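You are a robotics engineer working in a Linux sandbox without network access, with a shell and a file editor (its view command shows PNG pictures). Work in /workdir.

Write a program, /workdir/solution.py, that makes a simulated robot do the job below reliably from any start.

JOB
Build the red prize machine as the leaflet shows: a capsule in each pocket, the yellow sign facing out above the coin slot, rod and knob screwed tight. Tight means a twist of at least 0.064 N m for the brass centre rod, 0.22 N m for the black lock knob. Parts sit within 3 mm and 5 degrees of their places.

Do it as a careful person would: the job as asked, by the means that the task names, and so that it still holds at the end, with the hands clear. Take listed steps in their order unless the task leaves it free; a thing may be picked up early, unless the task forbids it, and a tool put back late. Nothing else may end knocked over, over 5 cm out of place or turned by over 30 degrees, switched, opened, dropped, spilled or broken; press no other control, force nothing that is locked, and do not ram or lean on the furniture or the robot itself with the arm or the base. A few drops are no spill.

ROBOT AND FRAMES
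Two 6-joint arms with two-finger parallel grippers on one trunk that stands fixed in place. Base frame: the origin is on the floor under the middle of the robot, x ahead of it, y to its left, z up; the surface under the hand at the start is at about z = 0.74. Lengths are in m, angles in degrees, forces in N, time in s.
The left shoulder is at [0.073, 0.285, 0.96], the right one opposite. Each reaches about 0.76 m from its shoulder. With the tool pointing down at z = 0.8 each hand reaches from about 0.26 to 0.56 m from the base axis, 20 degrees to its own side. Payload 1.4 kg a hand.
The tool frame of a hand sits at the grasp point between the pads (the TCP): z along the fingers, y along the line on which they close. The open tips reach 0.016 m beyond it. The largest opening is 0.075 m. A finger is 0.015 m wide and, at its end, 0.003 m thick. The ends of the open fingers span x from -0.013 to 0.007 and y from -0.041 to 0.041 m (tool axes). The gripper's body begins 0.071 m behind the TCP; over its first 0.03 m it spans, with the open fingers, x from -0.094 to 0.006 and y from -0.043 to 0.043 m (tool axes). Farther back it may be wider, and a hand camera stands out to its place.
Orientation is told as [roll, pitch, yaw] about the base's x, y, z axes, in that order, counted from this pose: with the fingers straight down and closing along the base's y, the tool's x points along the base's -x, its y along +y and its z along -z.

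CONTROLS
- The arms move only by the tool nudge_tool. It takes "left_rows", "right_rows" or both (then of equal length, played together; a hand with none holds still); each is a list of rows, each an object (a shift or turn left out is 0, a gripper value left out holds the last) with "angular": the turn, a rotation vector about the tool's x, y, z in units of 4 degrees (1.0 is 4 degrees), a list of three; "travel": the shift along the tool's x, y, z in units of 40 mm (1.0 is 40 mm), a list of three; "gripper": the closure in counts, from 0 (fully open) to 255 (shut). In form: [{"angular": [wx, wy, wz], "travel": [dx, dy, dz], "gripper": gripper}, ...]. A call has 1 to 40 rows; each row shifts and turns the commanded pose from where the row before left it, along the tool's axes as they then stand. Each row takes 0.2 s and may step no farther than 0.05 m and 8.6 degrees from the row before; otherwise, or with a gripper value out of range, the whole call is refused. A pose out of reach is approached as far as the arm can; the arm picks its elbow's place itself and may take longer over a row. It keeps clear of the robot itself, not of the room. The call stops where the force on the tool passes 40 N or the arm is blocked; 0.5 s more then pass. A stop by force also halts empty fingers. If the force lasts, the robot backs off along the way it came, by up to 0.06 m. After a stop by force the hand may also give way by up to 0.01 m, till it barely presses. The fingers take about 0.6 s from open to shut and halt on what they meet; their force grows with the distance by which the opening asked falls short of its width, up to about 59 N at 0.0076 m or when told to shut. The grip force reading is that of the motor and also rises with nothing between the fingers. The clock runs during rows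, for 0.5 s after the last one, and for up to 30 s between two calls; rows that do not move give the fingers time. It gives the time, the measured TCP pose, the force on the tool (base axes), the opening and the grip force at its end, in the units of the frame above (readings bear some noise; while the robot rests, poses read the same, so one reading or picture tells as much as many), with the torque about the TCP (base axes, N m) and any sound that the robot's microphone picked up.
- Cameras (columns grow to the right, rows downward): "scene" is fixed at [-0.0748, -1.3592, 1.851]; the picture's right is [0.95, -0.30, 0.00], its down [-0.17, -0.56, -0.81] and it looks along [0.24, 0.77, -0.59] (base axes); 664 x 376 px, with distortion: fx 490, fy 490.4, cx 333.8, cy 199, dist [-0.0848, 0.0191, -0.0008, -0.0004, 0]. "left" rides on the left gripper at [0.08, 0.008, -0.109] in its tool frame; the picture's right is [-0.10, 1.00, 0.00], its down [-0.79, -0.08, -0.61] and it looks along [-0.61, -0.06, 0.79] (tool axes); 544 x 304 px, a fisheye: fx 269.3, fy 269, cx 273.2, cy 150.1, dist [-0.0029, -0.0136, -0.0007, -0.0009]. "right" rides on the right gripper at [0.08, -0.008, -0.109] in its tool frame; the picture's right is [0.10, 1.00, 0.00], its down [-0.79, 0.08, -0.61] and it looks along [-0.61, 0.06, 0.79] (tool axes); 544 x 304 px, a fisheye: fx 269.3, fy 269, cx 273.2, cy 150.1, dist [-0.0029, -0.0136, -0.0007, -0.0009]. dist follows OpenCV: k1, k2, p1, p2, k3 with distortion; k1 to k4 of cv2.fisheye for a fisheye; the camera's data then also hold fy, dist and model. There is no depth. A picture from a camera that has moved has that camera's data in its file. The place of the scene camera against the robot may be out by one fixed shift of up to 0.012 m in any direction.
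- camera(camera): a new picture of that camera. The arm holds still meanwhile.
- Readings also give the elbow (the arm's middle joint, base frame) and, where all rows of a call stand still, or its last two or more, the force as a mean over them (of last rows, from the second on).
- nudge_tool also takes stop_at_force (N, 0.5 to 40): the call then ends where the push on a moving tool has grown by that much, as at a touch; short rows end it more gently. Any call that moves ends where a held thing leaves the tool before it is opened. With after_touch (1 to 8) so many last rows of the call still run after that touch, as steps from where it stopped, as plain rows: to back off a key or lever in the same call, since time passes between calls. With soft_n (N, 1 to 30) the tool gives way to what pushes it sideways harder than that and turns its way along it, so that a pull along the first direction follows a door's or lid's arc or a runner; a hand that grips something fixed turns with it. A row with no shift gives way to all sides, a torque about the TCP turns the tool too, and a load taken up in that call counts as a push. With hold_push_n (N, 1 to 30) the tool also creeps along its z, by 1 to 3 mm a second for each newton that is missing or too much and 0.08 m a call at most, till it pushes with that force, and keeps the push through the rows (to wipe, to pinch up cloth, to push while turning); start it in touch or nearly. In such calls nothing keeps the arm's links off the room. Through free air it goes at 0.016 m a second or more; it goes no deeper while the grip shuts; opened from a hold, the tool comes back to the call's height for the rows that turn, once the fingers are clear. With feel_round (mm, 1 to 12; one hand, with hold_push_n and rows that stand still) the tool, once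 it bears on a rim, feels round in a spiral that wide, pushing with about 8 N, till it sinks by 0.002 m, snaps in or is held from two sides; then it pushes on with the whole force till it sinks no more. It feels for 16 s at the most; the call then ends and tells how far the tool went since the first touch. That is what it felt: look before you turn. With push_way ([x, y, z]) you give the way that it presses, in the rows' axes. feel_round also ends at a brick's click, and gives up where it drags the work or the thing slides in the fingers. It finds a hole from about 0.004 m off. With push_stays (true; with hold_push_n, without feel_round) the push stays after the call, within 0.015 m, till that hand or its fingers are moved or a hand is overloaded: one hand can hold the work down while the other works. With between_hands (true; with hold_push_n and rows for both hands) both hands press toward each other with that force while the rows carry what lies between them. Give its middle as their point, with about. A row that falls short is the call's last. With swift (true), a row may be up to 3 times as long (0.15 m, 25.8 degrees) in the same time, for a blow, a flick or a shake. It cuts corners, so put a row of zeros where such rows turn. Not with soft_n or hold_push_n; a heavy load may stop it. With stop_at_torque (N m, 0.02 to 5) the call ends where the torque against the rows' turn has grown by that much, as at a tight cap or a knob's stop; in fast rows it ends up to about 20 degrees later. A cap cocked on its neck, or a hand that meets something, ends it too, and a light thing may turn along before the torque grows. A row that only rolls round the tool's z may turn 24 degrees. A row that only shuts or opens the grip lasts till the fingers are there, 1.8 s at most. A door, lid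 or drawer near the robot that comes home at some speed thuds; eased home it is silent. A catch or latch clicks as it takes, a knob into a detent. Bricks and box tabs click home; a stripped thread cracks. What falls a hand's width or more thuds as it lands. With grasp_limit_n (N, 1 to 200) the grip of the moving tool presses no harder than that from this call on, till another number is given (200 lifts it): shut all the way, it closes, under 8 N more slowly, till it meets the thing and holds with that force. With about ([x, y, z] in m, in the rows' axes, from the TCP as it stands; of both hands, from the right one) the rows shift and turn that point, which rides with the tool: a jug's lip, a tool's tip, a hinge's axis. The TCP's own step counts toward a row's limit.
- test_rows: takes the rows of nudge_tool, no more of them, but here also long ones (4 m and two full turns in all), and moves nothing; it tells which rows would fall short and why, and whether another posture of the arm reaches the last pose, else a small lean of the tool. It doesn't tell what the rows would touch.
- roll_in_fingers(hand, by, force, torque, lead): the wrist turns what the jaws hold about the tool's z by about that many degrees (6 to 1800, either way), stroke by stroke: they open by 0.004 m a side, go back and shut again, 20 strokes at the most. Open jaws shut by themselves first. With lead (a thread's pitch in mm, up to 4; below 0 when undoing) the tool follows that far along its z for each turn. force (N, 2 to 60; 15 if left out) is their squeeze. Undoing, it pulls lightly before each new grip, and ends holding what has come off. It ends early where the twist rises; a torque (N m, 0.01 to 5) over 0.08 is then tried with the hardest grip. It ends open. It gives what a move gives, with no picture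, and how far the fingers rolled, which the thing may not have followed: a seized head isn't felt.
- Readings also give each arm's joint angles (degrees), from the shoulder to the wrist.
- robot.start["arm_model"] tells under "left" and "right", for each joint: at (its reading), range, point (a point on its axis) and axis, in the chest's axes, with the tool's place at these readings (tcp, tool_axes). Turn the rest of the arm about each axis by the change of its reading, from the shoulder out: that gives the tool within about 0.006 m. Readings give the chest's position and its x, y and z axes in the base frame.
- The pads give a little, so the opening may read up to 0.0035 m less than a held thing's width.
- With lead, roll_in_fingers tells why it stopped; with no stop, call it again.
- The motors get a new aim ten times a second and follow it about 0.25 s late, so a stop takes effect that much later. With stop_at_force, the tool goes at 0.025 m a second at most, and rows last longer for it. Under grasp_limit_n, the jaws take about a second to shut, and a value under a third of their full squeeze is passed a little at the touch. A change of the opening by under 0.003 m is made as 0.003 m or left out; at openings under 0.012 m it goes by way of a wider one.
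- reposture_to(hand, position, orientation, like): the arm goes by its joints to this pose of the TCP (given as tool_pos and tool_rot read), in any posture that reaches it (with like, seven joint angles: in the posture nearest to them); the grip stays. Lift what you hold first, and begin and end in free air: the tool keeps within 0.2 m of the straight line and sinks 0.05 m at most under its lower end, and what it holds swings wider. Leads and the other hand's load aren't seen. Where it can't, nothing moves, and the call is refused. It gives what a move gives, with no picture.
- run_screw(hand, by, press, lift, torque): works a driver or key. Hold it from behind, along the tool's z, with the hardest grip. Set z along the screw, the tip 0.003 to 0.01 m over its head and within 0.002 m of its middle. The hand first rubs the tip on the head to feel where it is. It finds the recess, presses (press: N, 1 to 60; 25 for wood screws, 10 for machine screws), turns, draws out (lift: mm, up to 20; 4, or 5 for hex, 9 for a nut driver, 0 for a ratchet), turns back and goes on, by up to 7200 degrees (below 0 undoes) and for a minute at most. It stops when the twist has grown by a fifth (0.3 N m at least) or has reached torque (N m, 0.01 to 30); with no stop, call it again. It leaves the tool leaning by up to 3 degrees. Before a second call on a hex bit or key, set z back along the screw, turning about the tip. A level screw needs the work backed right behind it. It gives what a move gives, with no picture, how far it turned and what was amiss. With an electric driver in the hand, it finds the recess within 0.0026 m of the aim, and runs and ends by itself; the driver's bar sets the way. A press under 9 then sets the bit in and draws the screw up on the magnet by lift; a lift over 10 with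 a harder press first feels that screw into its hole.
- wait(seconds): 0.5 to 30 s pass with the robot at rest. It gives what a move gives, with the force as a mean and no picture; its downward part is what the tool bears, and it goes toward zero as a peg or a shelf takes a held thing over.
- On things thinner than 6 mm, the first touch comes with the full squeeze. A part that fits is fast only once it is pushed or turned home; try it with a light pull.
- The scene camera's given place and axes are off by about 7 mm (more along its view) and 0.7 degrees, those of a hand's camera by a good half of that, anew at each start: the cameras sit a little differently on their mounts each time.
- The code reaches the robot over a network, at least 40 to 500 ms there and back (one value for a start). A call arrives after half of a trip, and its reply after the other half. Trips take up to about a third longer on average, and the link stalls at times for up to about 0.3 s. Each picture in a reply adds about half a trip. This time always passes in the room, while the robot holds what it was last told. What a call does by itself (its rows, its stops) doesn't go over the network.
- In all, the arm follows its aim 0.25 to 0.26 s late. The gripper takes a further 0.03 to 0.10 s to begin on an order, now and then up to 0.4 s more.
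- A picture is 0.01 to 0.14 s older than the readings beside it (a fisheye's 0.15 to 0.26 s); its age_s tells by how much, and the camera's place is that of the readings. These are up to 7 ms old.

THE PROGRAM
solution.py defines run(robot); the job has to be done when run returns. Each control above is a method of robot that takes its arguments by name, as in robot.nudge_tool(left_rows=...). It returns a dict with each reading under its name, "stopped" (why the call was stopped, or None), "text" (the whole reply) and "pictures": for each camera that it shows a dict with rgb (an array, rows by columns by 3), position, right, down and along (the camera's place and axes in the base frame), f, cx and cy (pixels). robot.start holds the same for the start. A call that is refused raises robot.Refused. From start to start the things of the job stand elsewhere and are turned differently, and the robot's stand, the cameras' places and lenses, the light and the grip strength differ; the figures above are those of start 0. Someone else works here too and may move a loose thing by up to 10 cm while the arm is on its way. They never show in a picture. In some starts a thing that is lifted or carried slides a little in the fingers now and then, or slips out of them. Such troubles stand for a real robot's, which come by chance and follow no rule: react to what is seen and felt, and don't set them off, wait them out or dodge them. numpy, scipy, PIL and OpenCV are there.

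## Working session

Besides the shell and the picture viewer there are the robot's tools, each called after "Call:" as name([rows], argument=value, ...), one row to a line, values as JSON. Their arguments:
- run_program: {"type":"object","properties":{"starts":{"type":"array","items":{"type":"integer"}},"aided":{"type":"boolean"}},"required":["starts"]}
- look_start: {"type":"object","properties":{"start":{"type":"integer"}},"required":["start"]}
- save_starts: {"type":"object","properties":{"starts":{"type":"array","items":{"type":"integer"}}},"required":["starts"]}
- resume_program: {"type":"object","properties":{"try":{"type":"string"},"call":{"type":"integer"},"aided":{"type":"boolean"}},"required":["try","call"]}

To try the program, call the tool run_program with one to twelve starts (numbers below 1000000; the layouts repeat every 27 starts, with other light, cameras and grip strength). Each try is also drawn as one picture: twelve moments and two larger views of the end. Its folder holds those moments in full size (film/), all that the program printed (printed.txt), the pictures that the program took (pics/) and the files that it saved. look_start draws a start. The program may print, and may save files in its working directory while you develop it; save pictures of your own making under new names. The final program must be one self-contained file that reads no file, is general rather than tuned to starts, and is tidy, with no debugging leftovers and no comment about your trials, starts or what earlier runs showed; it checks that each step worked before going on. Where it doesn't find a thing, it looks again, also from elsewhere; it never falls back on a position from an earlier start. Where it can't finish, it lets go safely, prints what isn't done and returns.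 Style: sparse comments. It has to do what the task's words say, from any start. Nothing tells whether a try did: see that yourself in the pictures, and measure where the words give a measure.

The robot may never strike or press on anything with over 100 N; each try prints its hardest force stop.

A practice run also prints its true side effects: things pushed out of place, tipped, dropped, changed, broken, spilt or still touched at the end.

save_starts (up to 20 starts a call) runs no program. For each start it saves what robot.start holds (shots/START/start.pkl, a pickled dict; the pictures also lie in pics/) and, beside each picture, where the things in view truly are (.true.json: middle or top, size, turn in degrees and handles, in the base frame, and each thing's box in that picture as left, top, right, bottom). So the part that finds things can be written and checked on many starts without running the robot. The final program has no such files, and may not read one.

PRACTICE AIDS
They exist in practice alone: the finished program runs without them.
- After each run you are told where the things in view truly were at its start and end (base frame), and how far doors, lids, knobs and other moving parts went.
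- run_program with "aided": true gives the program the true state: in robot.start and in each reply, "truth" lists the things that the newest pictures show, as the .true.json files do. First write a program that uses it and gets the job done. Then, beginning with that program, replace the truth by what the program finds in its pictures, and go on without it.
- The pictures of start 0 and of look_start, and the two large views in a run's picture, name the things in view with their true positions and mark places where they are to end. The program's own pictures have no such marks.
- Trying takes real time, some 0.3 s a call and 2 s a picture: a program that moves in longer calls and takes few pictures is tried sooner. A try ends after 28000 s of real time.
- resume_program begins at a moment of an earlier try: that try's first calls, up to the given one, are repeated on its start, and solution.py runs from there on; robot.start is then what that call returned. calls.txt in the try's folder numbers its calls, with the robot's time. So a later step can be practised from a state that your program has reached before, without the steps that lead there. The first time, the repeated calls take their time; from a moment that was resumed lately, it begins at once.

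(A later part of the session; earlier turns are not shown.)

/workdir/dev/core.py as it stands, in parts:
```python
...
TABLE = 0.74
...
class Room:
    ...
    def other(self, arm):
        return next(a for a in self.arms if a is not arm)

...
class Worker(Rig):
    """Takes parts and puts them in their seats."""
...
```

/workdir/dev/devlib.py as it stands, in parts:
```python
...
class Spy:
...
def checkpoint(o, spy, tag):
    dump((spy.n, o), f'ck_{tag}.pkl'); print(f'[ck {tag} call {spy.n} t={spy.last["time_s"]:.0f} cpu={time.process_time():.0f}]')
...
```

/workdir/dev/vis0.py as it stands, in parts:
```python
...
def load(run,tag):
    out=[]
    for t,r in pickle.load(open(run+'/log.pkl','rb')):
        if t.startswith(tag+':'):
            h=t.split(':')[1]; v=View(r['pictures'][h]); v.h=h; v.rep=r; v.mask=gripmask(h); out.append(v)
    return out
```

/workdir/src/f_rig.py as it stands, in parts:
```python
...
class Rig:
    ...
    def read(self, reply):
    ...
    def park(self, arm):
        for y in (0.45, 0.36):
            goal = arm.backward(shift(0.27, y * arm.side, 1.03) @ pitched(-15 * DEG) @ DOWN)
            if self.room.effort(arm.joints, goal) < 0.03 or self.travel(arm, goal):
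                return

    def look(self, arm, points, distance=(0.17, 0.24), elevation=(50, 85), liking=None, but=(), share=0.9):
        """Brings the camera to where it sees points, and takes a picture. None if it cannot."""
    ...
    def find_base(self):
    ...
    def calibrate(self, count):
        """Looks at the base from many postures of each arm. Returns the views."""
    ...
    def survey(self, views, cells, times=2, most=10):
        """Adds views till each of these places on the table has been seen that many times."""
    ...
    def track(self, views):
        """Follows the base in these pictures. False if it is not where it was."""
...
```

```bash
cd /workdir && cat src/f_rig.py
```

```text
# ---------------------------------------------------------------- the robot

class Rig:
    """Moves the arms, takes pictures, and learns the arms' errors from every sight of the base."""

    def __init__(self, robot):
        self.robot = robot
        self.left, self.right = self.arms = [Arm(name) for name in HANDS]
        self.room = Room(self.arms)
        self.base = Body("base", BASE)
        self.belief = np.r_[np.zeros(3), CAL_MEAN, CAL_MEAN]
        self.doubt = np.diag(np.r_[1, 1, 1, CAL_SIGMA, CAL_SIGMA] ** 2)
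        self.calibrated = False
        self.text = ""
        self.read(robot.start)
        for arm in self.arms:
            arm.aim = arm.joints
            self.view(arm, robot.start["pictures"][arm.name])

    def read(self, reply):
        self.text = reply.get("text", "")
        for arm in self.arms:
            rot = Rotation.from_euler("xyz", reply[arm.name + "_tool_rot"], degrees=True).as_matrix()
            arm.joints = arm.backward(frame(rot, reply[arm.name + "_tool_pos"]) @ DOWN)
            arm.opening = reply[arm.name + "_gripper_width"]
            arm.force = np.array(reply[arm.name + "_contact_force"])
            if arm.held:
                arm.held.pose = arm.tool() @ arm.grasp

    def play(self, arm, path, opening=None, **options):
        """Aims at each row of joint readings in turn. False if something stopped the arm."""
        poses = arm.forward(np.vstack([arm.aim, path]))
        rows = []
        for a, b in zip(poses, poses[1:]):
            step = inverse(a) @ b
            travel, turn = step[:3, 3] / 0.04, rotvec(step[:3, :3]) / (4 * DEG)
            parts = 1 + int(max(np.linalg.norm(travel) / 1.2, np.linalg.norm(turn) / 2.1))
            rows += [{"travel": (rotation(-turn * 4 * DEG * i / parts) @ travel / parts).tolist(),
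                      "angular": (turn / parts).tolist()} for i in range(parts)]
        if opening is not None:
            rows[0]["gripper"] = int(np.clip(round(255 * (1 - opening / 0.075)), 0, 255))
        for first in range(0, len(rows), 40):
            reply = self.robot.nudge_tool(**{arm.name + "_rows": rows[first:first + 40]}, **options)
            self.read(reply)
            if reply["stopped"] or "out of reach" in self.text:
                arm.aim = arm.joints
                return False
        arm.aim = np.array(path[-1])
        return True

    def follow(self, arm, corners, pace=0.04, rest=1, **options):
        """Goes through joint readings on straight legs, easing in and out."""
        path = []
        for a, b in zip(corners, corners[1:]):
            for count in itertools.count(1):
                t = np.linspace(0, 1, count + 1)[:, None]
                leg = a + (b - a) * (0.5 * t + 0.5 * t * t * (3 - 2 * t))
                T = arm.forward(leg)
                turn = np.einsum("nij,nij->n", T[1:, :3, :3], T[:-1, :3, :3]).min()
                if np.linalg.norm(np.diff(T[:, :3, 3], axis=0), axis=1).max() < pace and turn > 1 + 2 * math.cos(pace * 3.4):
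                    break
            path += list(leg[1:])
        return self.play(arm, path + [path[-1]] * rest, **options)

    def travel(self, arm, goal, opening=None):
        """Takes a free way to the joint readings goal. False if there is none."""
        corners = self.room.route(arm, goal)
        if corners is None:
            return False
        corners = np.vstack([arm.aim, corners[1:] + arm.lag])
        if self.follow(arm, corners, 0.03 if arm.held else 0.04, opening=opening):
            return True
        legs = self.room.effort(corners[:-1], arm.joints) + self.room.effort(corners[1:], arm.joints)
        leg = np.argmin(legs - self.room.effort(corners[:-1], corners[1:]))
        self.follow(arm, np.vstack([arm.aim, corners[leg::-1]]), 0.02)
        return False

    def slide(self, arm, start, end, step=0.01, shake=0.0, **options):
        """Moves the tool straight from one pose to another; shaking frees the joints from sticking."""
        twist = twist_between(start, end)
        count = 1 + int(max(np.linalg.norm(twist[:3]), 0.15 * np.linalg.norm(twist[3:])) / step)
        path = arm.solve(np.array([nudged(start, twist * (i + 1) / count) for i in range(count)]))
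        if arm.margin(path).min() < 0:
            raise Trouble(f"the {arm.name} arm does not reach")
        wobble = shake * (-1.0) ** (np.arange(count) // 2)
        return self.play(arm, np.vstack([path + np.outer(wobble, STICKING), path[-1]]) + arm.lag, **options)

    def settle(self, arm, pose, point=None, within=0.0007):
        """Brings the tool to pose with fading wobbles, which leave each joint in the middle of its play."""
        goal = arm.solve(pose)
        if arm.margin(goal) < 0:
            raise Trouble(f"the {arm.name} arm does not reach")
        wobble = np.linspace(1.8, 0, 18) * (-1) ** np.arange(18)
        for _ in range(4):
            self.play(arm, goal + arm.lag + np.outer(np.r_[0, wobble], STICKING))
            miss = twist_between(arm.tool(), pose, point)
            if np.linalg.norm(miss * [1, 1, 0.5, 0.05, 0.05, 0.06]) < within:
                return
            arm.lag = np.clip(arm.lag + 0.7 * (goal - arm.joints), -2 * DEG, 2 * DEG)

    def fingers(self, arm, opening, force=None):
        self.play(arm, [arm.aim] * 2, opening, **({} if force is None else {"grasp_limit_n": force}))

    def view(self, arm, picture=None):
        view = View(picture or self.robot.camera(camera=arm.name)["pictures"][arm.name])
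        if len(arm.mounts) < 12:
            arm.note_mount(inverse(arm.forward(arm.joints)) @ view.pose)
        view.arm, view.joints = arm, arm.backward(view.pose @ inverse(arm.mount))
        view.pose = arm.tool(view.joints) @ arm.lens()
        other = self.room.other(arm)
        view.blot([apply(arm.tool(view.joints), p) for p in finger_pieces(arm.opening)], [], 3 if self.calibrated else 9)
        balls = np.vstack([carried(other.tool(), HAND_BALLS), link_balls(other, other.joints)])
        view.blot([apply(other.tool(), p) for p in finger_pieces(other.opening)], balls, 2 if self.calibrated else 20)
        return view

    def sighting(self, trace):
        """The base's pose before a camera, with the weight that it deserves."""
        view = trace.view
        motion = trace.motion(self.base.middle)
        cov = np.linalg.inv((motion.T * trace.sure) @ motion / Fit.NOISE ** 2 + np.diag([100.0] * 3 + [1.0] * 3))
        play = view.arm.play(view.joints, self.base.middle)
        return view.arm, view.joints, inverse(view.pose) @ self.base.pose, np.linalg.cholesky(np.linalg.inv(cov + play @ play.T)).T

    def learn(self, sightings, keep=True):
        """Updates the base's place and both arms' errors."""
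        def misfit(x, arm, joints, seen, weight):
            base, cal = yawed(x[2], (x[0], x[1], TABLE)), x[spans[arm]]
            return weight @ twist_between(base, arm.tool(joints, cal) @ arm.lens(cal) @ seen, apply(base, BASE.middle))

        spans = {self.left: np.arange(3, 23), self.right: np.arange(23, 43)}
        self.belief[:3] = *self.base.pos[:2], heading(self.base.pose)
        x = np.r_[self.belief[:3], self.left.cal, self.right.cal]
        for _ in range(2 if self.calibrated else 4):
            information = np.linalg.inv(self.doubt)
            slope = information @ (x - self.belief)
            for sighting in sightings:
                error = misfit(x, *sighting)
                rates = np.zeros((6, len(x)))
                for i in np.r_[0:3, spans[sighting[0]]]:
                    rates[:, i] = (misfit(x + 1e-6 * (np.arange(len(x)) == i), *sighting) - error) / 1e-6
                trust = 1 / (1 + error @ error / (12 if self.calibrated else 100))
                information += trust * rates.T @ rates
                slope += trust * rates.T @ error
            x = x - np.linalg.solve(information, slope)
        for arm, span in spans.items():
            arm.cal = x[span]
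        self.put_base(yawed(x[2], (x[0], x[1], TABLE)))
        if keep:
            self.belief, self.doubt = x, np.linalg.inv(information)

    def put_base(self, pose):
        self.base.pose = pose
        for body in self.room.bodies:
            if body.seat is not None:
                body.pose = pose @ body.seat

    def loosen_base(self, by=0.003):
        self.doubt[:3, :3] += np.diag([by, by, by / 0.1]) ** 2

    def park(self, arm):
        for y in (0.45, 0.36):
            goal = arm.backward(shift(0.27, y * arm.side, 1.03) @ pitched(-15 * DEG) @ DOWN)
            if self.room.effort(arm.joints, goal) < 0.03 or self.travel(arm, goal):
                return

    def look(self, arm, points, distance=(0.17, 0.24), elevation=(50, 85), liking=None, but=(), share=0.9):
        """Brings the camera to where it sees points, and takes a picture. None if it cannot."""
        q, cameras = self.room.outlooks(arm, points.mean(0), distance, elevation)
        merit = -self.room.effort(q, arm.joints) + (liking(q, cameras) if liking else 0)
        tries = 0
        for some in np.array_split(np.argsort(-merit), 1 + len(q) // 20):
            for i in some[self.room.clearance(arm, q[some]) > 0.018] if len(some) else ():
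                if tries < 5 and self.room.exposed(arm, cameras[i, :3, 3], points, but) >= share:
                    tries += 1
                    if self.travel(arm, q[i]):
                        return self.view(arm)
        return None

    def frame_base(self, view, rough):
        """Moves the view till the base's edges match. Returns their trace, or None."""
        if rough:
            spots = table_grid(0.008).reshape(-1, 3)
            near = red_boxes(view, 0.07, DECK, spots[np.linalg.norm(spots - self.base.pos, axis=1) < 0.09])
            if near:
                turn = wrap(heading(near[0]) - heading(self.base.pose), math.pi / 2)
                view.pose = self.base.pose @ inverse(yawed(heading(self.base.pose) + turn, near[0][:3, 3])) @ view.pose
            orbit = np.vstack([skew(self.base.middle - view.eye), np.eye(3)]) * 2 * DEG
            Fit([view], [self.base], {view: np.hstack([spread(6, 6, 6, 0.3, 0.3, 0.3), orbit])}, self.room.bodies)
        fit = Fit([view], [self.base], {view: spread(4, 4, 4, 1, 1, 1)}, self.room.bodies)
        share, count = fit.support(self.base)
        return fit.traces[0] if share > 0.7 and count > 80 else None

    def find_base(self):
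        spots = table_grid(0.01).reshape(-1, 3)
        for (x, y), arm in itertools.product(((0.45, 0), (0.62, 0), (0.33, 0), (0.5, -0.2), (0.5, 0.2)), self.arms[::-1]):
            self.park(self.room.other(arm))
            view = self.look(arm, np.array([[x, y, TABLE + DECK]]), (0.32, 0.45), (45, 85))
            for pose in red_boxes(view, 0.07, DECK, spots)[:3] if view else ():
                self.base.pose, view.pose = pose, arm.tool(view.joints) @ arm.lens()
                trace = self.frame_base(view, True)
                if trace:
                    self.room.bodies.append(self.base)
                    return self.learn([self.sighting(trace)], keep=False)
        raise Trouble("the base is not to be seen")

    def calibrate(self, count):
        """Looks at the base from many postures of each arm. Returns the views."""
        sightings, views = [], []
        for arm in self.arms[::-1]:
            self.park(self.room.other(arm))
            used = []

            def unlike(q, cameras):
                if len(used) < 2 and not self.calibrated or not used:
                    return -3 * np.linalg.norm(cameras[:, :3, 3] - self.base.middle, axis=1)
                return np.linalg.norm((q[:, None] - used) * [1, 1, 1, 1, 1.3, 0.5], axis=-1).min(1)

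            for _ in range(2 * count):
                deck = apply(self.base.pose, [(x, y, DECK + 0.001) for x, y in CORNERS])
                view = self.look(arm, deck, (0.2, 0.42), (35, 85), unlike, share=0.5)
                trace = view and self.frame_base(view, len(used) < 4 and not self.calibrated)
                if trace:
                    used.append(view.joints)
                    views.append(view)
                    sightings.append(self.sighting(trace))
                    self.learn(sightings, keep=False)
                if len(used) == count:
                    break
            if len(used) < count / 2:
                raise Trouble(f"the {arm.name} hand got no good look at the base")
        self.learn(sightings)
        self.calibrated = True
        for view in views:
            view.pose = view.arm.tool(view.joints) @ view.arm.lens()
        return views

    def survey(self, views, cells, times=2, most=10):
        """Adds views till each of these places on the table has been seen that many times."""
        def covers(view):
            rays = view.eye - cells
            return view.sees(cells, self.room.standing()) & (np.linalg.norm(rays, axis=1) < 0.58) & (unit(rays)[:, 2] > 0.5)

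        lacking = np.maximum(times - sum(1.0 * covers(view) for view in views), np.zeros(len(cells)))
        near = np.exp(-((cells[:, None] - cells) ** 2).sum(-1) / 0.13 ** 2)
        for _ in range(most):
            best = np.argmax(near @ lacking)
            if near[best] @ lacking < 0.12 * near.sum(1).max():
                break
            arm = self.left if cells[best, 1] > self.room.rng.normal(0, 0.05) else self.right
            self.park(self.room.other(arm))
            view = self.look(arm, cells[best][None], (0.3, 0.48), (45, 88),
                             lambda q, cameras: self.room.rng.uniform(0, 0.5, len(q)), share=0)
            if view:
                views = views + [view]
            lacking = np.maximum(lacking - (covers(view) if view else near[best]), 0)
        return views

    def track(self, views):
        """Follows the base in these pictures. False if it is not where it was."""
        free = {view: view.arm.play(view.joints, view.eye) for view in views}
        before = self.base.pose
        fit = Fit(views, [self.base], {**free, self.base: spread(2, 2, 0, 0, 0, 1)}, self.room.bodies)
        good = [t for t in fit.traces if fit.support(self.base, t.view)[0] > 0.6 and t.sure.sum() > 50]
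        if good:
            sightings = [self.sighting(trace) for trace in good]
            if np.abs(twist_between(before, self.base.pose) * [1, 1, 0, 0, 0, 0.1]).max() > 0.0015:
                self.loosen_base()
            else:
                self.base.pose = before
            self.learn(sightings)
        else:
            fit.undo()
        for view in views:
            view.pose = view.arm.tool(view.joints) @ view.arm.lens()
        return bool(good)
```

```bash
cd /workdir && cat src/h_work.py; cat dev/devlib.py dev/lay.py dev/x15.py dev/f4.py dev/build.py
```

```text
# ---------------------------------------------------------------- handling

def grips(heights, tilts, turns, sideways=(0,)):
    """Tool poses in a part's frame, with their costs; heights and sideways map values to costs."""
    poses, costs = [], []
    for (z, z_cost), tilt, turn, x in itertools.product(heights.items(), tilts, turns, sideways):
        lowest = 0.016 * math.cos(tilt * DEG) + 0.007 * abs(math.sin(tilt * DEG))
        poses.append(yawed(turn * DEG, (0, 0, z + lowest)) @ shift(x) @ pitched(-tilt * DEG) @ DOWN)
        costs.append(z_cost + (abs(tilt - 8) / 30) ** 2 + abs(x) * 30)
    return np.array(poses), np.array(costs)


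class Kind:
    """How one kind of part is taken, carried and put in.

    width and gape are the fingers' openings on it and round it; draw lifts it out of its rack;
    entry is its height over its seat at the first touch, short the height at which it is let go;
    span is the half length that has to line up; loose and seated tell how it may lie off."""

    def __init__(self, holds, width, gape, force, draw, entry, loose, seated=None, short=0.0, span=0.0):
        self.holds, self.costs = holds
        self.width, self.gape, self.force = width, gape, force
        self.draw, self.entry, self.short, self.span = draw, entry, short, span
        self.loose, self.seated = spread(*loose), spread(*seated or (1, 1, 0, 0, 0, 0))


PITCH = 0.00125
PECKS = 0.001 * np.array([(0, 0), (0, 0), (1, 0), (-1, 0), (0, 1), (0, -1), (1, 1), (-1, -1), (1, -1), (-1, 1)])
ROUND, SQUARE, TILTS = range(0, 360, 15), range(0, 360, 90), range(-10, 71, 10)
KINDS = {
    WHEEL: Kind(grips({0.017: 0}, TILTS, ROUND), 0.024, 0.045, 40, 0.03, 0.01, (4, 4, 0, 0, 0, 4), (0.5, 0.5, 0, 0, 0, 2),
                span=0.015),
    CAPSULE: Kind(grips({0.013: 0}, TILTS, ROUND), 0.028, 0.04, 14, 0.03, 0.014, (3, 3, 0, 0, 0, 0), short=0.005),
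    ROD: Kind(grips({0.085: 0}, TILTS, ROUND), 0.012, 0.028, 40, 0.045, 0.027, (3, 3, 0, 1, 1, 0), (0.4, 0.4, 0, 0.1, 0.1, 0)),
    POST: Kind(grips({0.062: 0, 0.085: 0.4}, TILTS, SQUARE), 0.014, 0.028, 50, 0.045, 0.024, (3, 3, 0, 1, 1, 2),
               (0.6, 0.6, 0, 0.2, 0.2, 1.5), span=0.01),
    PANE: Kind(grips({0.07: 0, 0.08: 0.3}, range(-40, 71, 10), (0, 180), (0, -0.015)), 0.003, 0.018, 60, 0.035, 0.1,
               (3, 3, 0, 2, 0.3, 1.5), span=0.053),
    LID: Kind(grips({0.0125: 0}, TILTS, ROUND), 0.034, 0.055, 60, 0.03, 0.035, (4, 4, 0, 0, 0, 3), span=0.05),
    KNOB: Kind(grips({0.003: 0}, TILTS, ROUND), 0.03, 0.05, 40, 0.03, 0.004, (4, 4, 0, 0, 0, 0)),
}
KINDS[SIGN] = KINDS[PANE]


class Worker(Rig):
    """Takes parts and puts them in their seats."""

    def refine(self, views, free, fixed=()):
        """Fits the free bodies, and the cameras within their play."""
        cameras = {view: view.arm.play(view.joints, view.eye) for view in views}
        return Fit(views, list(free) + list(fixed), {**cameras, **free}, self.room.bodies)

    def locate(self, arm, part):
        """Takes a close look at a part on the table."""
        top = part.shape.skin[part.shape.skin[:, 2] > part.shape.skin[:, 2].max() - 0.01]
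        view = self.look(arm, apply(part.pose, top), (0.16, 0.3), (45, 80), but=[part],
                         liking=lambda q, cameras: -6 * np.linalg.norm(cameras[:, :3, 3] - part.middle, axis=1))
        if view is None:
            raise Trouble(f"no view of the {part.name}")
        fit = self.refine([view], {part: self.own_axes(part, KINDS[part.shape].loose)})
        return fit

    @staticmethod
    def own_axes(part, twists, pivot=(0, 0, 0)):
        """Twists given in a part's axes about pivot, as twists in base axes about its middle."""
        shifts, turns = part.pose[:3, :3] @ twists[:3], part.pose[:3, :3] @ twists[3:]
        return np.vstack([shifts - skew(part.middle - apply(part.pose, pivot)) @ turns, turns])

    def choose(self, part, seats, arms=None, turn=0.0):
        """The arm, hold and seat that suit best, or None."""
        kind = KINDS[part.shape]
        options = []
        for arm in arms or self.arms:
            taking = np.array([arm.solve(shift(z=z) @ part.pose @ kind.holds) for z in (0, kind.draw, self.rise(part))])
            for seat in seats:
                putting = np.array([arm.solve(self.base.pose @ seat @ yawed(a, UP * z) @ kind.holds)
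                                    for a, z in ((-turn, kind.short), (-turn / 2, kind.entry / 2), (0, kind.entry + 0.012))])
                margin = np.minimum(arm.margin(taking).min(0), arm.margin(putting).min(0))
                cost = kind.costs + 8 / np.maximum(margin, 1) + 0.3 * self.room.effort(taking[0], putting[0])
                options += [(cost[i], arm, i, seat, np.vstack([taking[:, i], putting[:, i]])) for i in np.flatnonzero(margin > 3)]
        best = None
        for cost, arm, i, seat, q in sorted(options, key=lambda option: option[0])[:400]:
            if best and cost > best[0]:
                break
            room = self.room.clearance(arm, q, kind.gape, [part], loaded=False, alone=True)
            cost += 0.004 / max(room[[1, 2, 4, 5]].min(), 1e-4)
            if room.min() > 0.0015 and (best is None or cost < best[0]):
                best = cost, arm, kind.holds[i], seat
        return best and best[1:]

    @staticmethod
    def rise(part):
        """How far above its hold the hand comes in."""
        return part.shape.height - KINDS[part.shape].holds[:, 2, 3].min() + 0.025

    def go(self, arm, pose, opening=None):
        goal = arm.solve(pose)
        if self.room.clearance(arm, goal)[0] < min(0.02, self.room.clearance(arm, goal, alone=True)[0]):
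            self.park(self.room.other(arm))
        if not self.travel(arm, goal, opening):
            self.park(self.room.other(arm))
            if not self.travel(arm, goal, opening):
                raise Trouble(f"no way for the {arm.name} arm")

    def take(self, arm, part, hold):
        kind = KINDS[part.shape]
        above = shift(z=self.rise(part))
        self.go(arm, above @ part.pose @ hold, kind.gape)
        self.settle(arm, above @ part.pose @ hold, within=0.0015)
        fit = self.refine([self.view(arm)], {part: self.own_axes(part, 0.4 * kind.loose)})
        self.note('take', fit, part)
        self.slide(arm, above @ part.pose @ hold, shift(z=0.002) @ part.pose @ hold, 0.008)
        self.settle(arm, part.pose @ hold, within=0.0012)
        self.fingers(arm, 0, kind.force)
        if abs(arm.opening - kind.width + 0.001) > 0.003:
            raise Trouble(f"the fingers missed the {part.name}")
        grasp = inverse(arm.tool()) @ part.pose
        grasp[1, 3] -= (grasp @ np.r_[hold[:3, 3], 1])[1]
        arm.held, arm.grasp = part, grasp
        self.slide(arm, part.pose @ hold, shift(z=kind.draw) @ part.pose @ hold, 0.006)

    def watch(self, arm, points):
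        """The other hand looks at points from the side."""
        watcher = self.room.other(arm)
        own = unit(((arm.tool() @ arm.lens())[:3, 3] - points.mean(0)) * [1, 1, 0])

        def crosswise(q, cameras):
            rays = cameras[:, :3, 3] - points.mean(0)
            return -0.6 * np.abs(unit(rays * [1, 1, 0]) @ own) - 6 * np.linalg.norm(rays, axis=1)

        if watcher.opening < 0.07:
            self.fingers(watcher, 0.075)
        return self.look(watcher, points, (0.16, 0.32), (25, 60), crosswise, share=0.7)

    def measure(self, arm, views, doubt=1.0, anchors=()):
        """Finds how the held part, and the seated parts that are to take it, lie against the machine."""
        part = arm.held
        self.track(views)
        tool = arm.tool()
        part.pose = tool @ arm.grasp
        shifts, turns = np.split(doubt * spread(1.5, 0.6, 1.5, 0.8, 2, 1), 2)
        shifts, turns = tool[:3, :3] @ shifts, tool[:3, :3] @ turns
        free = {body: self.own_axes(body, doubt * KINDS[body.shape].seated) for body in anchors}
        free[part] = np.vstack([shifts - skew(part.middle - tool[:3, 3]) @ turns, turns])
        fit = self.refine(views, free, [self.base])
        arm.grasp = inverse(tool) @ part.pose
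        for body in anchors:
            body.seat = inverse(self.base.pose) @ body.pose
        return fit

    def aimed(self, arm, seat, height):
        """The tool's pose with the held part that high over its seat."""
        return self.base.pose @ shift(z=height) @ seat @ inverse(arm.grasp)

    def offset(self, part, seat):
        """The twist from the seat to the part, in the seat's axes."""
        return twist_between(np.eye(4), inverse(self.base.pose @ seat) @ part.pose)

    def trued(self, seat, anchors):
        """The seat, moved to where the parts that form it stand."""
        if not anchors:
            return seat
        if anchors[0].shape is WHEEL:
            wheel = anchors[0].seat
            return yawed(wrap(heading(wheel), math.pi / 2), (*wheel[:2, 3], 0)) @ seat
        tops = np.array([apply(body.seat, (0, 0, body.shape.height))[:2] for body in anchors])
        turn = 0.0
        if len(anchors) > 1:
            found, meant = (p - p.mean(0) for p in (tops @ [1, 1j], np.sign(tops) @ [1, 1j]))
            turn = np.angle(found @ meant.conj())
        return yawed(heading(seat) + turn, (*tops.mean(0), seat[2, 3]))

    def hover(self, arm, seat, anchors=(), side=None, aside=np.eye(4)):
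        """Brings the held part just over its seat, watched by both cameras. Returns the true seat."""
        part, watcher = arm.held, self.room.other(arm)
        kind = KINDS[part.shape]
        for turn in range(4):
            views = [self.view(arm)] + ([self.view(watcher)] if side else [])
            fit = self.measure(arm, views, 0.4 if turn else 1.0, anchors)
            true = self.trued(seat, anchors) @ aside
            off = self.offset(part, true)
            self.note("hover", fit, part, off)
            if turn and (turn == 3 or np.linalg.norm(off * [1, 1, 0, 0.02, 0.02, kind.span]) < 0.0007):
                return true
            self.settle(arm, self.aimed(arm, true, kind.entry + 0.004), part.pos)

    def lower(self, arm, seat, end):
        """Lets the held part down till it is that high over its seat or comes to bear. Returns its height."""
        kind = KINDS[arm.held.shape]
        aim = height = self.offset(arm.held, seat)[2]
        while height > end + 0.001 and height - aim < 0.009:
            step = 0.009 if height > kind.entry - 0.008 else 0.016
            start, aim = aim, max(min(aim, height) - step, min(end - 0.003, aim - 0.004))
            self.slide(arm, self.aimed(arm, seat, start), self.aimed(arm, seat, aim), step / 6, shake=0.8)
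            height = self.offset(arm.held, seat)[2]
            self.note("low %.1f" % (aim * 1e3), None, None, self.offset(arm.held, seat))
        return height

    def insert(self, arm, seat, anchors=()):
        """Puts the held part in. Where it lands on a rim, lifts it, looks again and tries next to it."""
        part = arm.held
        kind = KINDS[part.shape]
        self.go(arm, self.aimed(arm, seat, kind.entry + 0.01))
        side = self.watch(arm, apply(self.base.pose @ seat, circle(max(kind.span, 0.008), kind.entry + 0.005, 0.02)[:, :3]))
        for x, y in PECKS:
            true = self.hover(arm, seat, anchors, side, shift(x, y))
            if self.lower(arm, true, kind.short) < kind.short + 0.003:
                return true @ shift(-x, -y)
            self.play(arm, [arm.joints + arm.lag] * 2)
            self.slide(arm, arm.tool(), self.aimed(arm, true, kind.entry + 0.006), 0.005)
        raise Trouble(f"the {part.name} does not go in")

    def release(self, arm, seat=None):
        part = arm.held
        self.play(arm, [arm.joints + arm.lag] * 2)
        self.fingers(arm, KINDS[part.shape].gape)
        arm.held, part.seat = None, seat
        self.put_base(self.base.pose)
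        self.slide(arm, arm.tool(), shift(z=self.rise(part)) @ arm.tool(), 0.008)

    def sweep(self, arm, grip, start, end, rise=(0, 0), **options):
        """Swings the tool round the machine's axis. Returns the angle reached, and whether that is the end."""
        count = 2 + int(abs(end - start) / (8 * DEG))
        poses = [self.base.pose @ yawed(a, UP * z) @ grip for a, z in np.linspace((start, rise[0]), (end, rise[1]), count)]
        through = self.play(arm, arm.solve(np.array(poses)) + arm.lag, **options)
        return end + wrap(heading(arm.tool() @ inverse(poses[-1]))), through

    def stroke(self, arm, part, grip):
        """The widest free span of angles round the machine's axis."""
        angles = np.arange(-36, 37) * 5 * DEG
        q = arm.solve(np.array([self.base.pose @ yawed(a) @ grip for a in angles]))
        free = arm.margin(q) > 5
        free[free] = self.room.clearance(arm, q[free], KINDS[part.shape].gape, [part], loaded=False) > 0.002
        low = high = 36
        while low > 0 and free[low - 1] and low > 4:
            low -= 1
        while high < 72 and free[high + 1] and high - low < 34:
            high += 1
        return angles[high], angles[low]

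    def screw(self, arm, torque):
        """Turns the held part clockwise, stroke by stroke, till it resists with that torque."""
        part = arm.held
        kind = KINDS[part.shape]
        grip = inverse(self.base.pose) @ arm.tool()
        high, low = self.stroke(arm, part, grip)
        print('stroke', high / DEG, low / DEG)
        turned = -self.sweep(arm, grip, 0, low, (-0.005, -0.005))[0]
        angle, stops = -turned, 0
        arm.held = None
        while stops < 2:
            if turned > 10 * 2 * math.pi:
                raise Trouble(f"the {part.name} does not come tight")
            sunk = -PITCH * min(turned / (2 * math.pi), 6)
            self.fingers(arm, kind.gape)
            self.sweep(arm, grip, angle, high, (sunk, sunk))
            self.settle(arm, self.base.pose @ yawed(high, UP * sunk) @ grip, within=0.0015)
            self.fingers(arm, 0, kind.force)
            angle, through = self.sweep(arm, grip, high, low, (sunk, sunk - 0.001), stop_at_torque=torque)
            turned += high - angle
            stops = 0 if through else stops + 1
            self.note("stroke", None, None, np.array([turned / DEG / 1000, arm.opening, 0, angle, 0, 0]))
        arm.held = part

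    def tug(self, arm, goal, load, press):
        """Strains the arm so that the tool draws its burden towards goal. Returns the load that is left."""
        tool, flat = arm.tool(), [0, 1, 5]
        rates = arm.jacobian(arm.joints, tool[:3, 3])
        stiffness = np.linalg.inv(rates[flat] / STIFFNESS @ rates[flat].T)
        load = np.clip(load + 0.8 * stiffness @ twist_between(tool, goal)[flat], [-16, -16, -1.2], [16, 16, 1.2])
        self.follow(arm, [arm.aim, arm.joints + (load @ rates[flat] - press * rates[2]) / STIFFNESS], 0.012, 0)
        return load - stiffness @ twist_between(tool, arm.tool())[flat]

    def note(self, *what):
        pass
# ---- dev only
import pickle, time, sys, traceback, copyreg, io
np.set_printoptions(suppress=True, linewidth=200, precision=2)
MMDEG = np.repeat([1e3, 1 / DEG], 3)
class Spy:
    def __init__(s, robot, n=0):
        s.r = robot; s.start = robot.start; s.Refused = robot.Refused; s.n = n; s.truth = {}; s.last = robot.start; s.note(robot.start)
    def note(s, rep):
        t = rep.get('truth')
        if t: s.truth = t['things'] if isinstance(t, dict) else t
    def __getattr__(s, k):
        f = getattr(s.r, k)
        def g(**kw):
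            s.n += 1
            rep = f(**kw); s.note(rep)
            if k != 'camera':
                s.last = rep
                ex = [l for l in rep['text'].split('\n') if l and not l.startswith(('left_', 'right_', 'chest', 'time', 'truth', 'left joints', 'right joints'))]
                if ex or rep['stopped']: print(f'  #{s.n}', k, (' | '.join(ex)).replace('; the commanded pose is now the measured one', '')[:200])
            return rep
        return g
SHAPES = {k: v for k, v in globals().items() if isinstance(v, Shape)}
class P_(pickle.Pickler):
    def persistent_id(s, o):
        if isinstance(o, Spy): return ('spy', 0)
        if isinstance(o, Shape):
            for k, v in SHAPES.items():
                if v is o: return ('shape', k)
        if isinstance(o, type) and globals().get(o.__name__) is o: return ('cls', o.__name__)
    def reducer_override(s, o):
        if globals().get(type(o).__name__) is type(o) and not isinstance(o, (Spy, BaseException)) and hasattr(o, '__dict__'): return copyreg._reconstructor, (type(o), object, None), o.__dict__
        return NotImplemented
class U_(pickle.Unpickler):
    spy = None
    def persistent_load(s, p): return s.spy if p[0] == 'spy' else globals()[p[1]]
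def dump(o, name):
    with open(name, 'wb') as f: P_(f).dump(o)
def undump(name, spy=None):
    u = U_(open(name, 'rb')); u.spy = spy
    return u.load()
def checkpoint(o, spy, tag):
    dump((spy.n, o), f'ck_{tag}.pkl'); print(f'[ck {tag} call {spy.n} t={spy.last["time_s"]:.0f} cpu={time.process_time():.0f}]')
def restore(robot, path):
    spy = Spy(robot); spy.n, o = undump(path, spy)
    return spy, o
def things(spy, name): return [t for t in spy.truth if name in t['name']]
def tpose(t): 
    T = yawed(t['yaw'] * DEG, (*t['centre'][:2], t['foot_top_z'][0]))
    return T @ shift(y=0.011) if 'base' in t['name'] else T
def paint(fit, name, sc=2):
    ims = []
    for v in fit.views:
        im = cv2.resize(v.rgb[:, :, ::-1], None, fx=sc, fy=sc, interpolation=cv2.INTER_CUBIC)
        for t in fit.traces:
            if t.view is v:
                for u, s in zip(v.project(apply(t.body.pose, t.local)), t.sure): cv2.circle(im, tuple(int(round(a)) for a in (u + .5) * sc - .5), 1, (0, 255, 0) if s > .4 else (255, 0, 255), -1)
        ims.append(im)
    cv2.imwrite(name, np.hstack(ims))
def populate(rig, spy, truth):
    G = rig.base.pose @ inverse(tpose([t for t in truth if 'base' in t['name']][0]))
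    names = {'wheel': WHEEL, 'capsule': CAPSULE, 'rod': ROD, 'post': POST, 'sign': SIGN, 'plain': PANE, 'lid': LID}
    P = {k: [Body(k, s, G @ tpose(t)) for t in truth if k in t['name']] for k, s in names.items()}
    mid = lambda L: frame(L[0].pose[:3, :3], np.r_[np.mean([b.pos[:2] for b in L], 0), TABLE])
    P['prack'] = [Body('prack', POST_RACK, mid(P['post'] + P['rod']))]; P['grack'] = [Body('grack', PANE_RACK, mid(P['sign'] + P['plain']))]; P['tray'] = [Body('tray', TRAY, mid(P['capsule']))]
    P['knob'] = [Body('knob', KNOB, shift(.531, -.381, .74))]
    for L in P.values(): rig.room.bodies += L
    rig.P = P; rig.room.floor = TABLE
def T0truth(n):
    import json
    return json.load(open(f'/workdir/shots/{n}/pics/000_scene.true.json'))['things']

LOG = []
_play = Rig.play
def play_(self, arm, path, opening=None, **kw):
    ok = _play(self, arm, path, opening, **kw)
    LOG.append((self.robot.n, arm.name, np.array(path[-1]), arm.lag.copy(), arm.joints.copy(), arm.force.copy(), self.robot.last[arm.name + '_moment'], arm.opening))
    return ok
Rig.play = play_
def note_(self, tag, fit=None, part=None, off=None):
    n = self.robot.n; out = [f'#{n}', tag]
    if fit is not None:
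        paint(fit, f'f{n:03d}_{tag}.png')
        if part is not None: out += [part.name, ' '.join('%.2f/%d' % fit.support(part, v) for v in fit.views)]
    if off is not None: out.append(' '.join('%.1f' % v for v in off * MMDEG))
    if part is not None and self.robot.truth and things(self.robot, 'base'):
        B = tpose(things(self.robot, 'base')[0]); mine = apply(inverse(self.base.pose), part.middle)
        c = [(np.linalg.norm(apply(inverse(B), t['centre']) - mine), t) for t in self.robot.truth]
        d, t = min(c, key=lambda a: a[0])
        if d < 0.02: out += ['err', ' '.join('%.1f' % v for v in (apply(inverse(B), t['centre']) - mine) * 1e3), 'tilt', t['tilt']]
    print(*out)
Worker.note = note_
def guarded(f):
    def run(robot):
        try: f(robot)
        except Exception: traceback.print_exc(limit=-4, file=sys.stdout)
        finally: pickle.dump(LOG, open('play.pkl', 'wb'))
    return run

def fetch(rig, part, seats, turn=0):
    arm, hold, seat = rig.choose(part, seats, turn=turn)
    fit = rig.locate(arm, part); rig.note('locate', fit, part)
    arm, hold, seat = rig.choose(part, seats, [arm], turn); print(arm.name, 'tilt %.0f' % (lean(hold @ DOWN) / DEG), hold[:3, 3] * 1e3, 'seat', seat[:3, 3] * 1e3)
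    rig.take(arm, part, hold)
    return arm, seat
import sys; sys.path.insert(0,'/workdir/dev')
exec(open('/workdir/dev/core.py').read()); exec(open('/workdir/dev/devlib.py').read())
class Fake(Worker):
    def __init__(s,n):
        s.left,s.right=s.arms=[Arm(k) for k in HANDS]; s.room=Room(s.arms)
        truth=T0truth(n); s.base=Body('base',BASE,tpose([t for t in truth if 'base' in t['name']][0]))
        populate(s,None,truth); s.room.bodies.append(s.base); s.room.bodies.remove(s.P['knob'][0])
        for a in s.arms:
            a.joints=a.backward(shift(0.27, 0.45 * a.side, 1.03) @ pitched(-15 * DEG) @ DOWN); a.mount=np.eye(4)
def draw(r,n,extra=()):
    S=330; im=np.full((250,350,3),255,np.uint8)
    px=lambda p:(int(175-p[1]*S),int(280-p[0]*S))
    for x in (0.2,0.4,0.6,0.8): cv2.line(im,px((x,1)),px((x,-1)),(225,225,225))
    for y in (-0.3,0.3): cv2.circle(im,px((0.06,y)),int(0.45*S),(200,230,200)); cv2.circle(im,px((0.06,y)),int(0.7*S),(200,200,240))
    for b in r.room.bodies+list(extra):
        col={'base':(0,0,220),'new':(0,160,0),'wheel':(120,120,120),'lid':(120,0,200),'sign':(0,200,255)}.get(b.name,(60,90,120))
        h=cv2.convexHull(np.array([px(p) for p in apply(b.pose,b.shape.skin)])); cv2.polylines(im,[h],True,col,1)
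        if b.shape is BASE: cv2.line(im,px(b.pos),px(apply(b.pose,(0,-.09,0))),col,2)
    cv2.putText(im,str(n),(3,15),0,.5,(0,0,0),1); cv2.rectangle(im,(0,0),(349,249),(0,0,0))
    return im
if __name__=='__main__':
    ims=[draw(Fake(n),n) for n in range(27)]+[np.full((250,350,3),255,np.uint8)]*3
    cv2.imwrite('/tmp/lay.png',np.vstack([np.hstack(ims[i:i+5]) for i in range(0,30,5)]))
@guarded
def run(robot):
    spy = Spy(robot); rig = Worker(spy)
    fb = rig.frame_base; log = []
    def frame_base(view, rough):
        t = fb(view, rough); log.append(view.arm.name[0] + ('%.2f' % (t.sure.mean() / .85) if t else '-')); return t
    rig.frame_base = frame_base
    rig.find_base(); print('found', spy.n, rig.base.pos, heading(rig.base.pose) / DEG)
    views = rig.calibrate(8); n = len(views); print(*log, 'calls', spy.n, rig.base.pos * 1e3, heading(rig.base.pose) / DEG)
    views = rig.survey(views, table_grid(0.04, (0.22, 0.76), (-0.48, 0.56)).reshape(-1, 3)); print('extra', len(views) - n)
    del rig.frame_base
    rig.seen = views
    checkpoint(rig, spy, 'survey')
exec(open('/workdir/dev/lay.py').read().split("if __name__")[0])
ims=[]
for n in (5,12,21):
    _,r=undump(f'/workdir/runs/024_start{n}/ck_survey.pkl')
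    G=table_grid(0.002)+UP*0.0; acc=0; W=0; cnt=0
    for v in r.seen:
        uv=v.project(G); rays=v.eye-G; d=np.linalg.norm(rays,axis=-1); ok=v.shows(uv)&(rays[...,2]/d>0.45)
        w=ok*(rays[...,2]/d)**6/d**4; acc=acc+v.colours(uv)*w[...,None]; W=W+w; cnt=cnt+(ok&(d<0.58)&(rays[...,2]/d>.5))
    im=(acc/(W[...,None]+1e-9)).clip(0,255).astype(np.uint8)[::-1,::-1,::-1]
    ims.append(np.vstack([im,cv2.applyColorMap((cnt*25).clip(0,255).astype(np.uint8),cv2.COLORMAP_JET)[::-1,::-1][::2]]))
    print(n,[(v.arm.name[0],*(v.eye*100).round().astype(int).tolist()) for v in r.seen[16:]])
cv2.imwrite('/tmp/m.png',np.hstack(ims))
import glob,sys
def source(extra=()):
    return ''.join(open(f).read() for f in sorted(glob.glob('/workdir/src/[a-z]_*.py')))+''.join('\n\n'+open(f).read() for f in extra)
if __name__=='__main__':
    open('/workdir/solution.py','w').write(source(sys.argv[1:]))
    open('/workdir/dev/core.py','w').write(source())
```

```bash
cd /workdir && export OPENBLAS_NUM_THREADS=1 && cat dev/mont.py && ls runs runs/024_start5 runs/024_start5/pics | head -80 && python3 -c "
import json
t=json.load(open('shots/5/pics/000_scene.true.json'))
print(t.keys())
for x in t['things']: print({k:v for k,v in x.items() if k not in ('box',)})
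" | cut -c1-260
```

```text
import sys,cv2,numpy as np
def mont(files,out,cols=2,scale=1.8,crop=None):
    ims=[]
    for f in files:
        im=cv2.imread(f) if isinstance(f,str) else f
        if crop: im=im[crop[1]:crop[3],crop[0]:crop[2]]
        im=cv2.resize(im,None,fx=scale,fy=scale,interpolation=cv2.INTER_CUBIC)
        if isinstance(f,str): cv2.putText(im,f.split('/')[-1][:-4],(3,14),0,.5,(0,255,255),1)
        ims.append(im)
    H=max(i.shape[0] for i in ims);W=max(i.shape[1] for i in ims)
    ims=[cv2.copyMakeBorder(i,0,H-i.shape[0],0,W-i.shape[1],0) for i in ims]
    while len(ims)%cols: ims.append(np.zeros_like(ims[0]))
    cv2.imwrite(out,np.vstack([np.hstack(ims[i:i+cols]) for i in range(0,len(ims),cols)]))
if __name__=='__main__':
    mont(sys.argv[4:],sys.argv[1],int(sys.argv[2]),float(sys.argv[3]))
runs:
003_start0
004_start0
005_start0
006_start0
006_start14
006_start7
007_start0
008_start0
009_start0
010_start0
011_start0
012_start0
013_start0
014_start0
015_start0
016_start0
017_start0
018_start0
019_start0
020_start0
021_start0
022_start0
023_start0
024_start12
024_start21
024_start5

runs/024_start5:
calls.txt
ck_survey.pkl
film
film.png
pics
play.pkl
printed.txt
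solution.py

runs/024_start5/pics:
000_left.json
000_left.png
000_right.json
000_right.png
000_scene.json
000_scene.png
003_right.json
003_right.png
006_right.json
006_right.png
008_right.json
008_right.png
012_right.json
012_right.png
015_right.json
015_right.png
017_right.json
017_right.png
020_right.json
020_right.png
023_right.json
023_right.png
026_right.json
026_right.png
030_left.json
030_left.png
032_left.json
032_left.png
035_left.json
035_left.png
037_left.json
037_left.png
040_left.json
040_left.png
042_left.json
042_left.png
045_left.json
045_left.png
047_left.json
047_left.png
050_left.json
dict_keys(['time_s', 'things'])
{'name': 'prize machine base', 'centre': [0.598, -0.115, 0.791], 'size': [0.14, 0.162, 0.102], 'yaw': 72.0, 'tilt': 0, 'foot_top_z': [0.74, 0.842]}
{'name': 'pocket wheel', 'centre': [0.38, -0.096, 0.758], 'size': [0.098, 0.098, 0.036], 'yaw': 18.0, 'tilt': 0, 'foot_top_z': [0.74, 0.776]}
{'name': 'yellow capsule', 'centre': [0.471, 0.166, 0.76], 'size': [0.028, 0.028, 0.033], 'yaw': -77.0, 'tilt': 0, 'foot_top_z': [0.744, 0.777]}
{'name': 'yellow capsule', 'centre': [0.482, 0.12, 0.76], 'size': [0.028, 0.028, 0.033], 'yaw': -77.0, 'tilt': 0, 'foot_top_z': [0.744, 0.777]}
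{'name': 'yellow capsule', 'centre': [0.492, 0.074, 0.76], 'size': [0.028, 0.028, 0.033], 'yaw': -77.0, 'tilt': 0, 'foot_top_z': [0.744, 0.777]}
{'name': 'yellow capsule', 'centre': [0.503, 0.028, 0.76], 'size': [0.028, 0.028, 0.033], 'yaw': -77.0, 'tilt': 0, 'foot_top_z': [0.744, 0.777]}
{'name': 'corner post', 'centre': [0.427, -0.203, 0.807], 'size': [0.014, 0.014, 0.124], 'yaw': -98.0, 'tilt': 0, 'foot_top_z': [0.745, 0.869]}
{'name': 'corner post', 'centre': [0.422, -0.239, 0.807], 'size': [0.014, 0.014, 0.124], 'yaw': -98.0, 'tilt': 0, 'foot_top_z': [0.745, 0.869]}
{'name': 'corner post', 'centre': [0.418, -0.275, 0.807], 'size': [0.014, 0.014, 0.124], 'yaw': -98.0, 'tilt': 0, 'foot_top_z': [0.745, 0.869]}
{'name': 'corner post', 'centre': [0.413, -0.31, 0.807], 'size': [0.014, 0.014, 0.124], 'yaw': -98.0, 'tilt': 0, 'foot_top_z': [0.745, 0.869]}
{'name': 'sign pane', 'centre': [0.626, -0.355, 0.795], 'size': [0.106, 0.003, 0.1], 'yaw': -82.0, 'tilt': 3, 'foot_top_z': [0.745, 0.844]}
{'name': 'plain pane', 'centre': [0.662, -0.35, 0.795], 'size': [0.106, 0.003, 0.1], 'yaw': -82.0, 'tilt': 3, 'foot_top_z': [0.745, 0.844]}
{'name': 'plain pane', 'centre': [0.697, -0.345, 0.795], 'size': [0.106, 0.003, 0.1], 'yaw': -82.0, 'tilt': 3, 'foot_top_z': [0.745, 0.844]}
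{'name': 'plain pane', 'centre': [0.733, -0.34, 0.795], 'size': [0.106, 0.003, 0.1], 'yaw': -82.0, 'tilt': 3, 'foot_top_z': [0.745, 0.844]}
{'name': 'prize machine lid', 'centre': [0.627, 0.099, 0.754], 'size': [0.14, 0.14, 0.028], 'yaw': 179.0, 'tilt': 0, 'foot_top_z': [0.74, 0.768]}
{'name': 'brass centre rod', 'centre': [0.408, -0.346, 0.811], 'size': [0.012, 0.012, 0.133], 'yaw': -98.0, 'tilt': 0, 'foot_top_z': [0.745, 0.878]}
```

View /tmp/m.png

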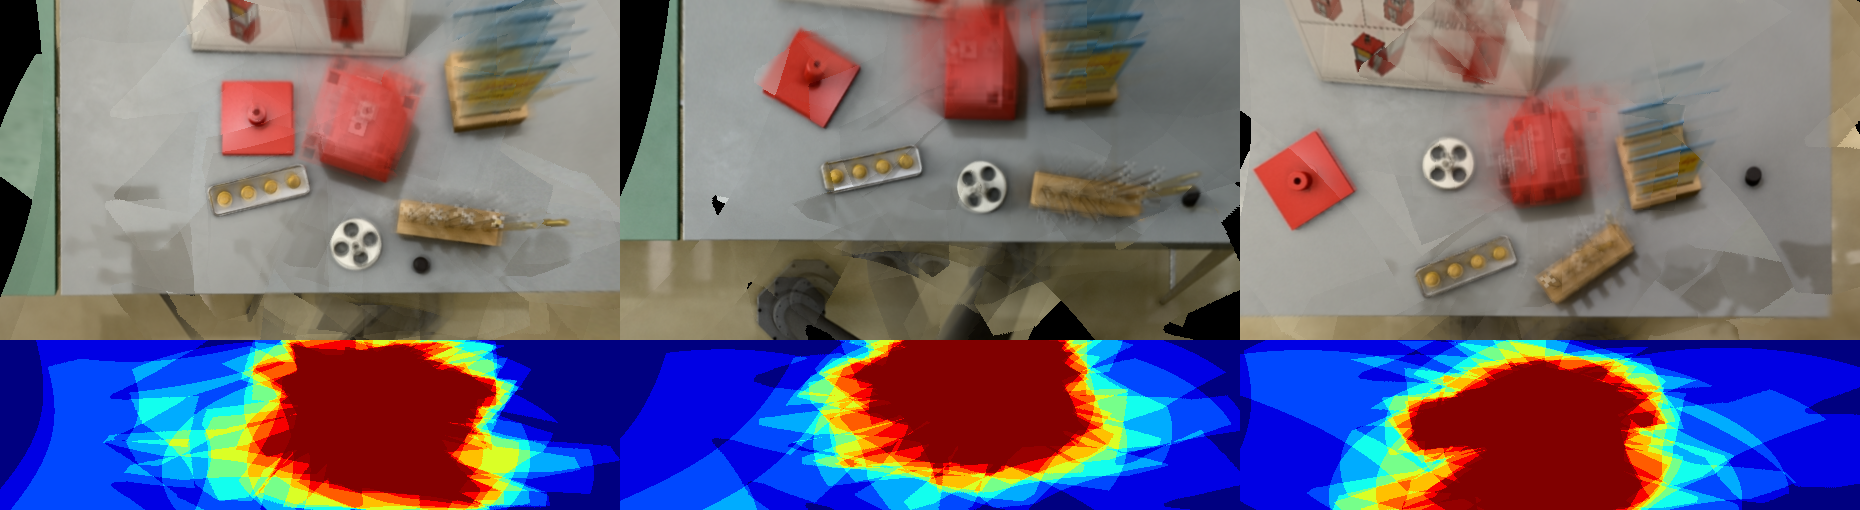

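```bash
cd /workdir && export OPENBLAS_NUM_THREADS=1 && python3 - <<'E'
import re
s=open('src/f_rig.py').read()
a=s.index("    def survey("); b=s.index("    def track(")
s=s[:a]+'''    def glance(self, x, y):
        """A picture, from high up, of the table round this place."""
        for arm in sorted(self.arms, key=lambda arm: -y * arm.side):
            self.park(self.room.other(arm))
            view = self.look(arm, np.array([[x, y, TABLE]]), (0.3, 0.46), (48, 88), share=0,
                             liking=lambda q, cameras: np.abs(cameras[:, 1, 0]) + self.room.rng.uniform(0, 0.4, len(q)))
            if view:
                return [view]
        return []

'''+s[b:]
open('src/f_rig.py','w').write(s)
E
cat > dev/x16.py <<'E'
@guarded
def run(robot):
    spy = Spy(robot); rig = Worker(spy)
    rig.find_base()
    views = rig.calibrate(8); n = len(views)
    for x, y in ((0.4, 0.05), (0.4, 0.33), (0.62, 0.3), (0.62, -0.05), (0.62, -0.3), (0.4, -0.33)): views += rig.glance(x, y)
    print(n, len(views))
    rig.seen = views
    checkpoint(rig, spy, 'survey')
E
python3 dev/build.py dev/devlib.py dev/x16.py
```

```text
(no output)
```

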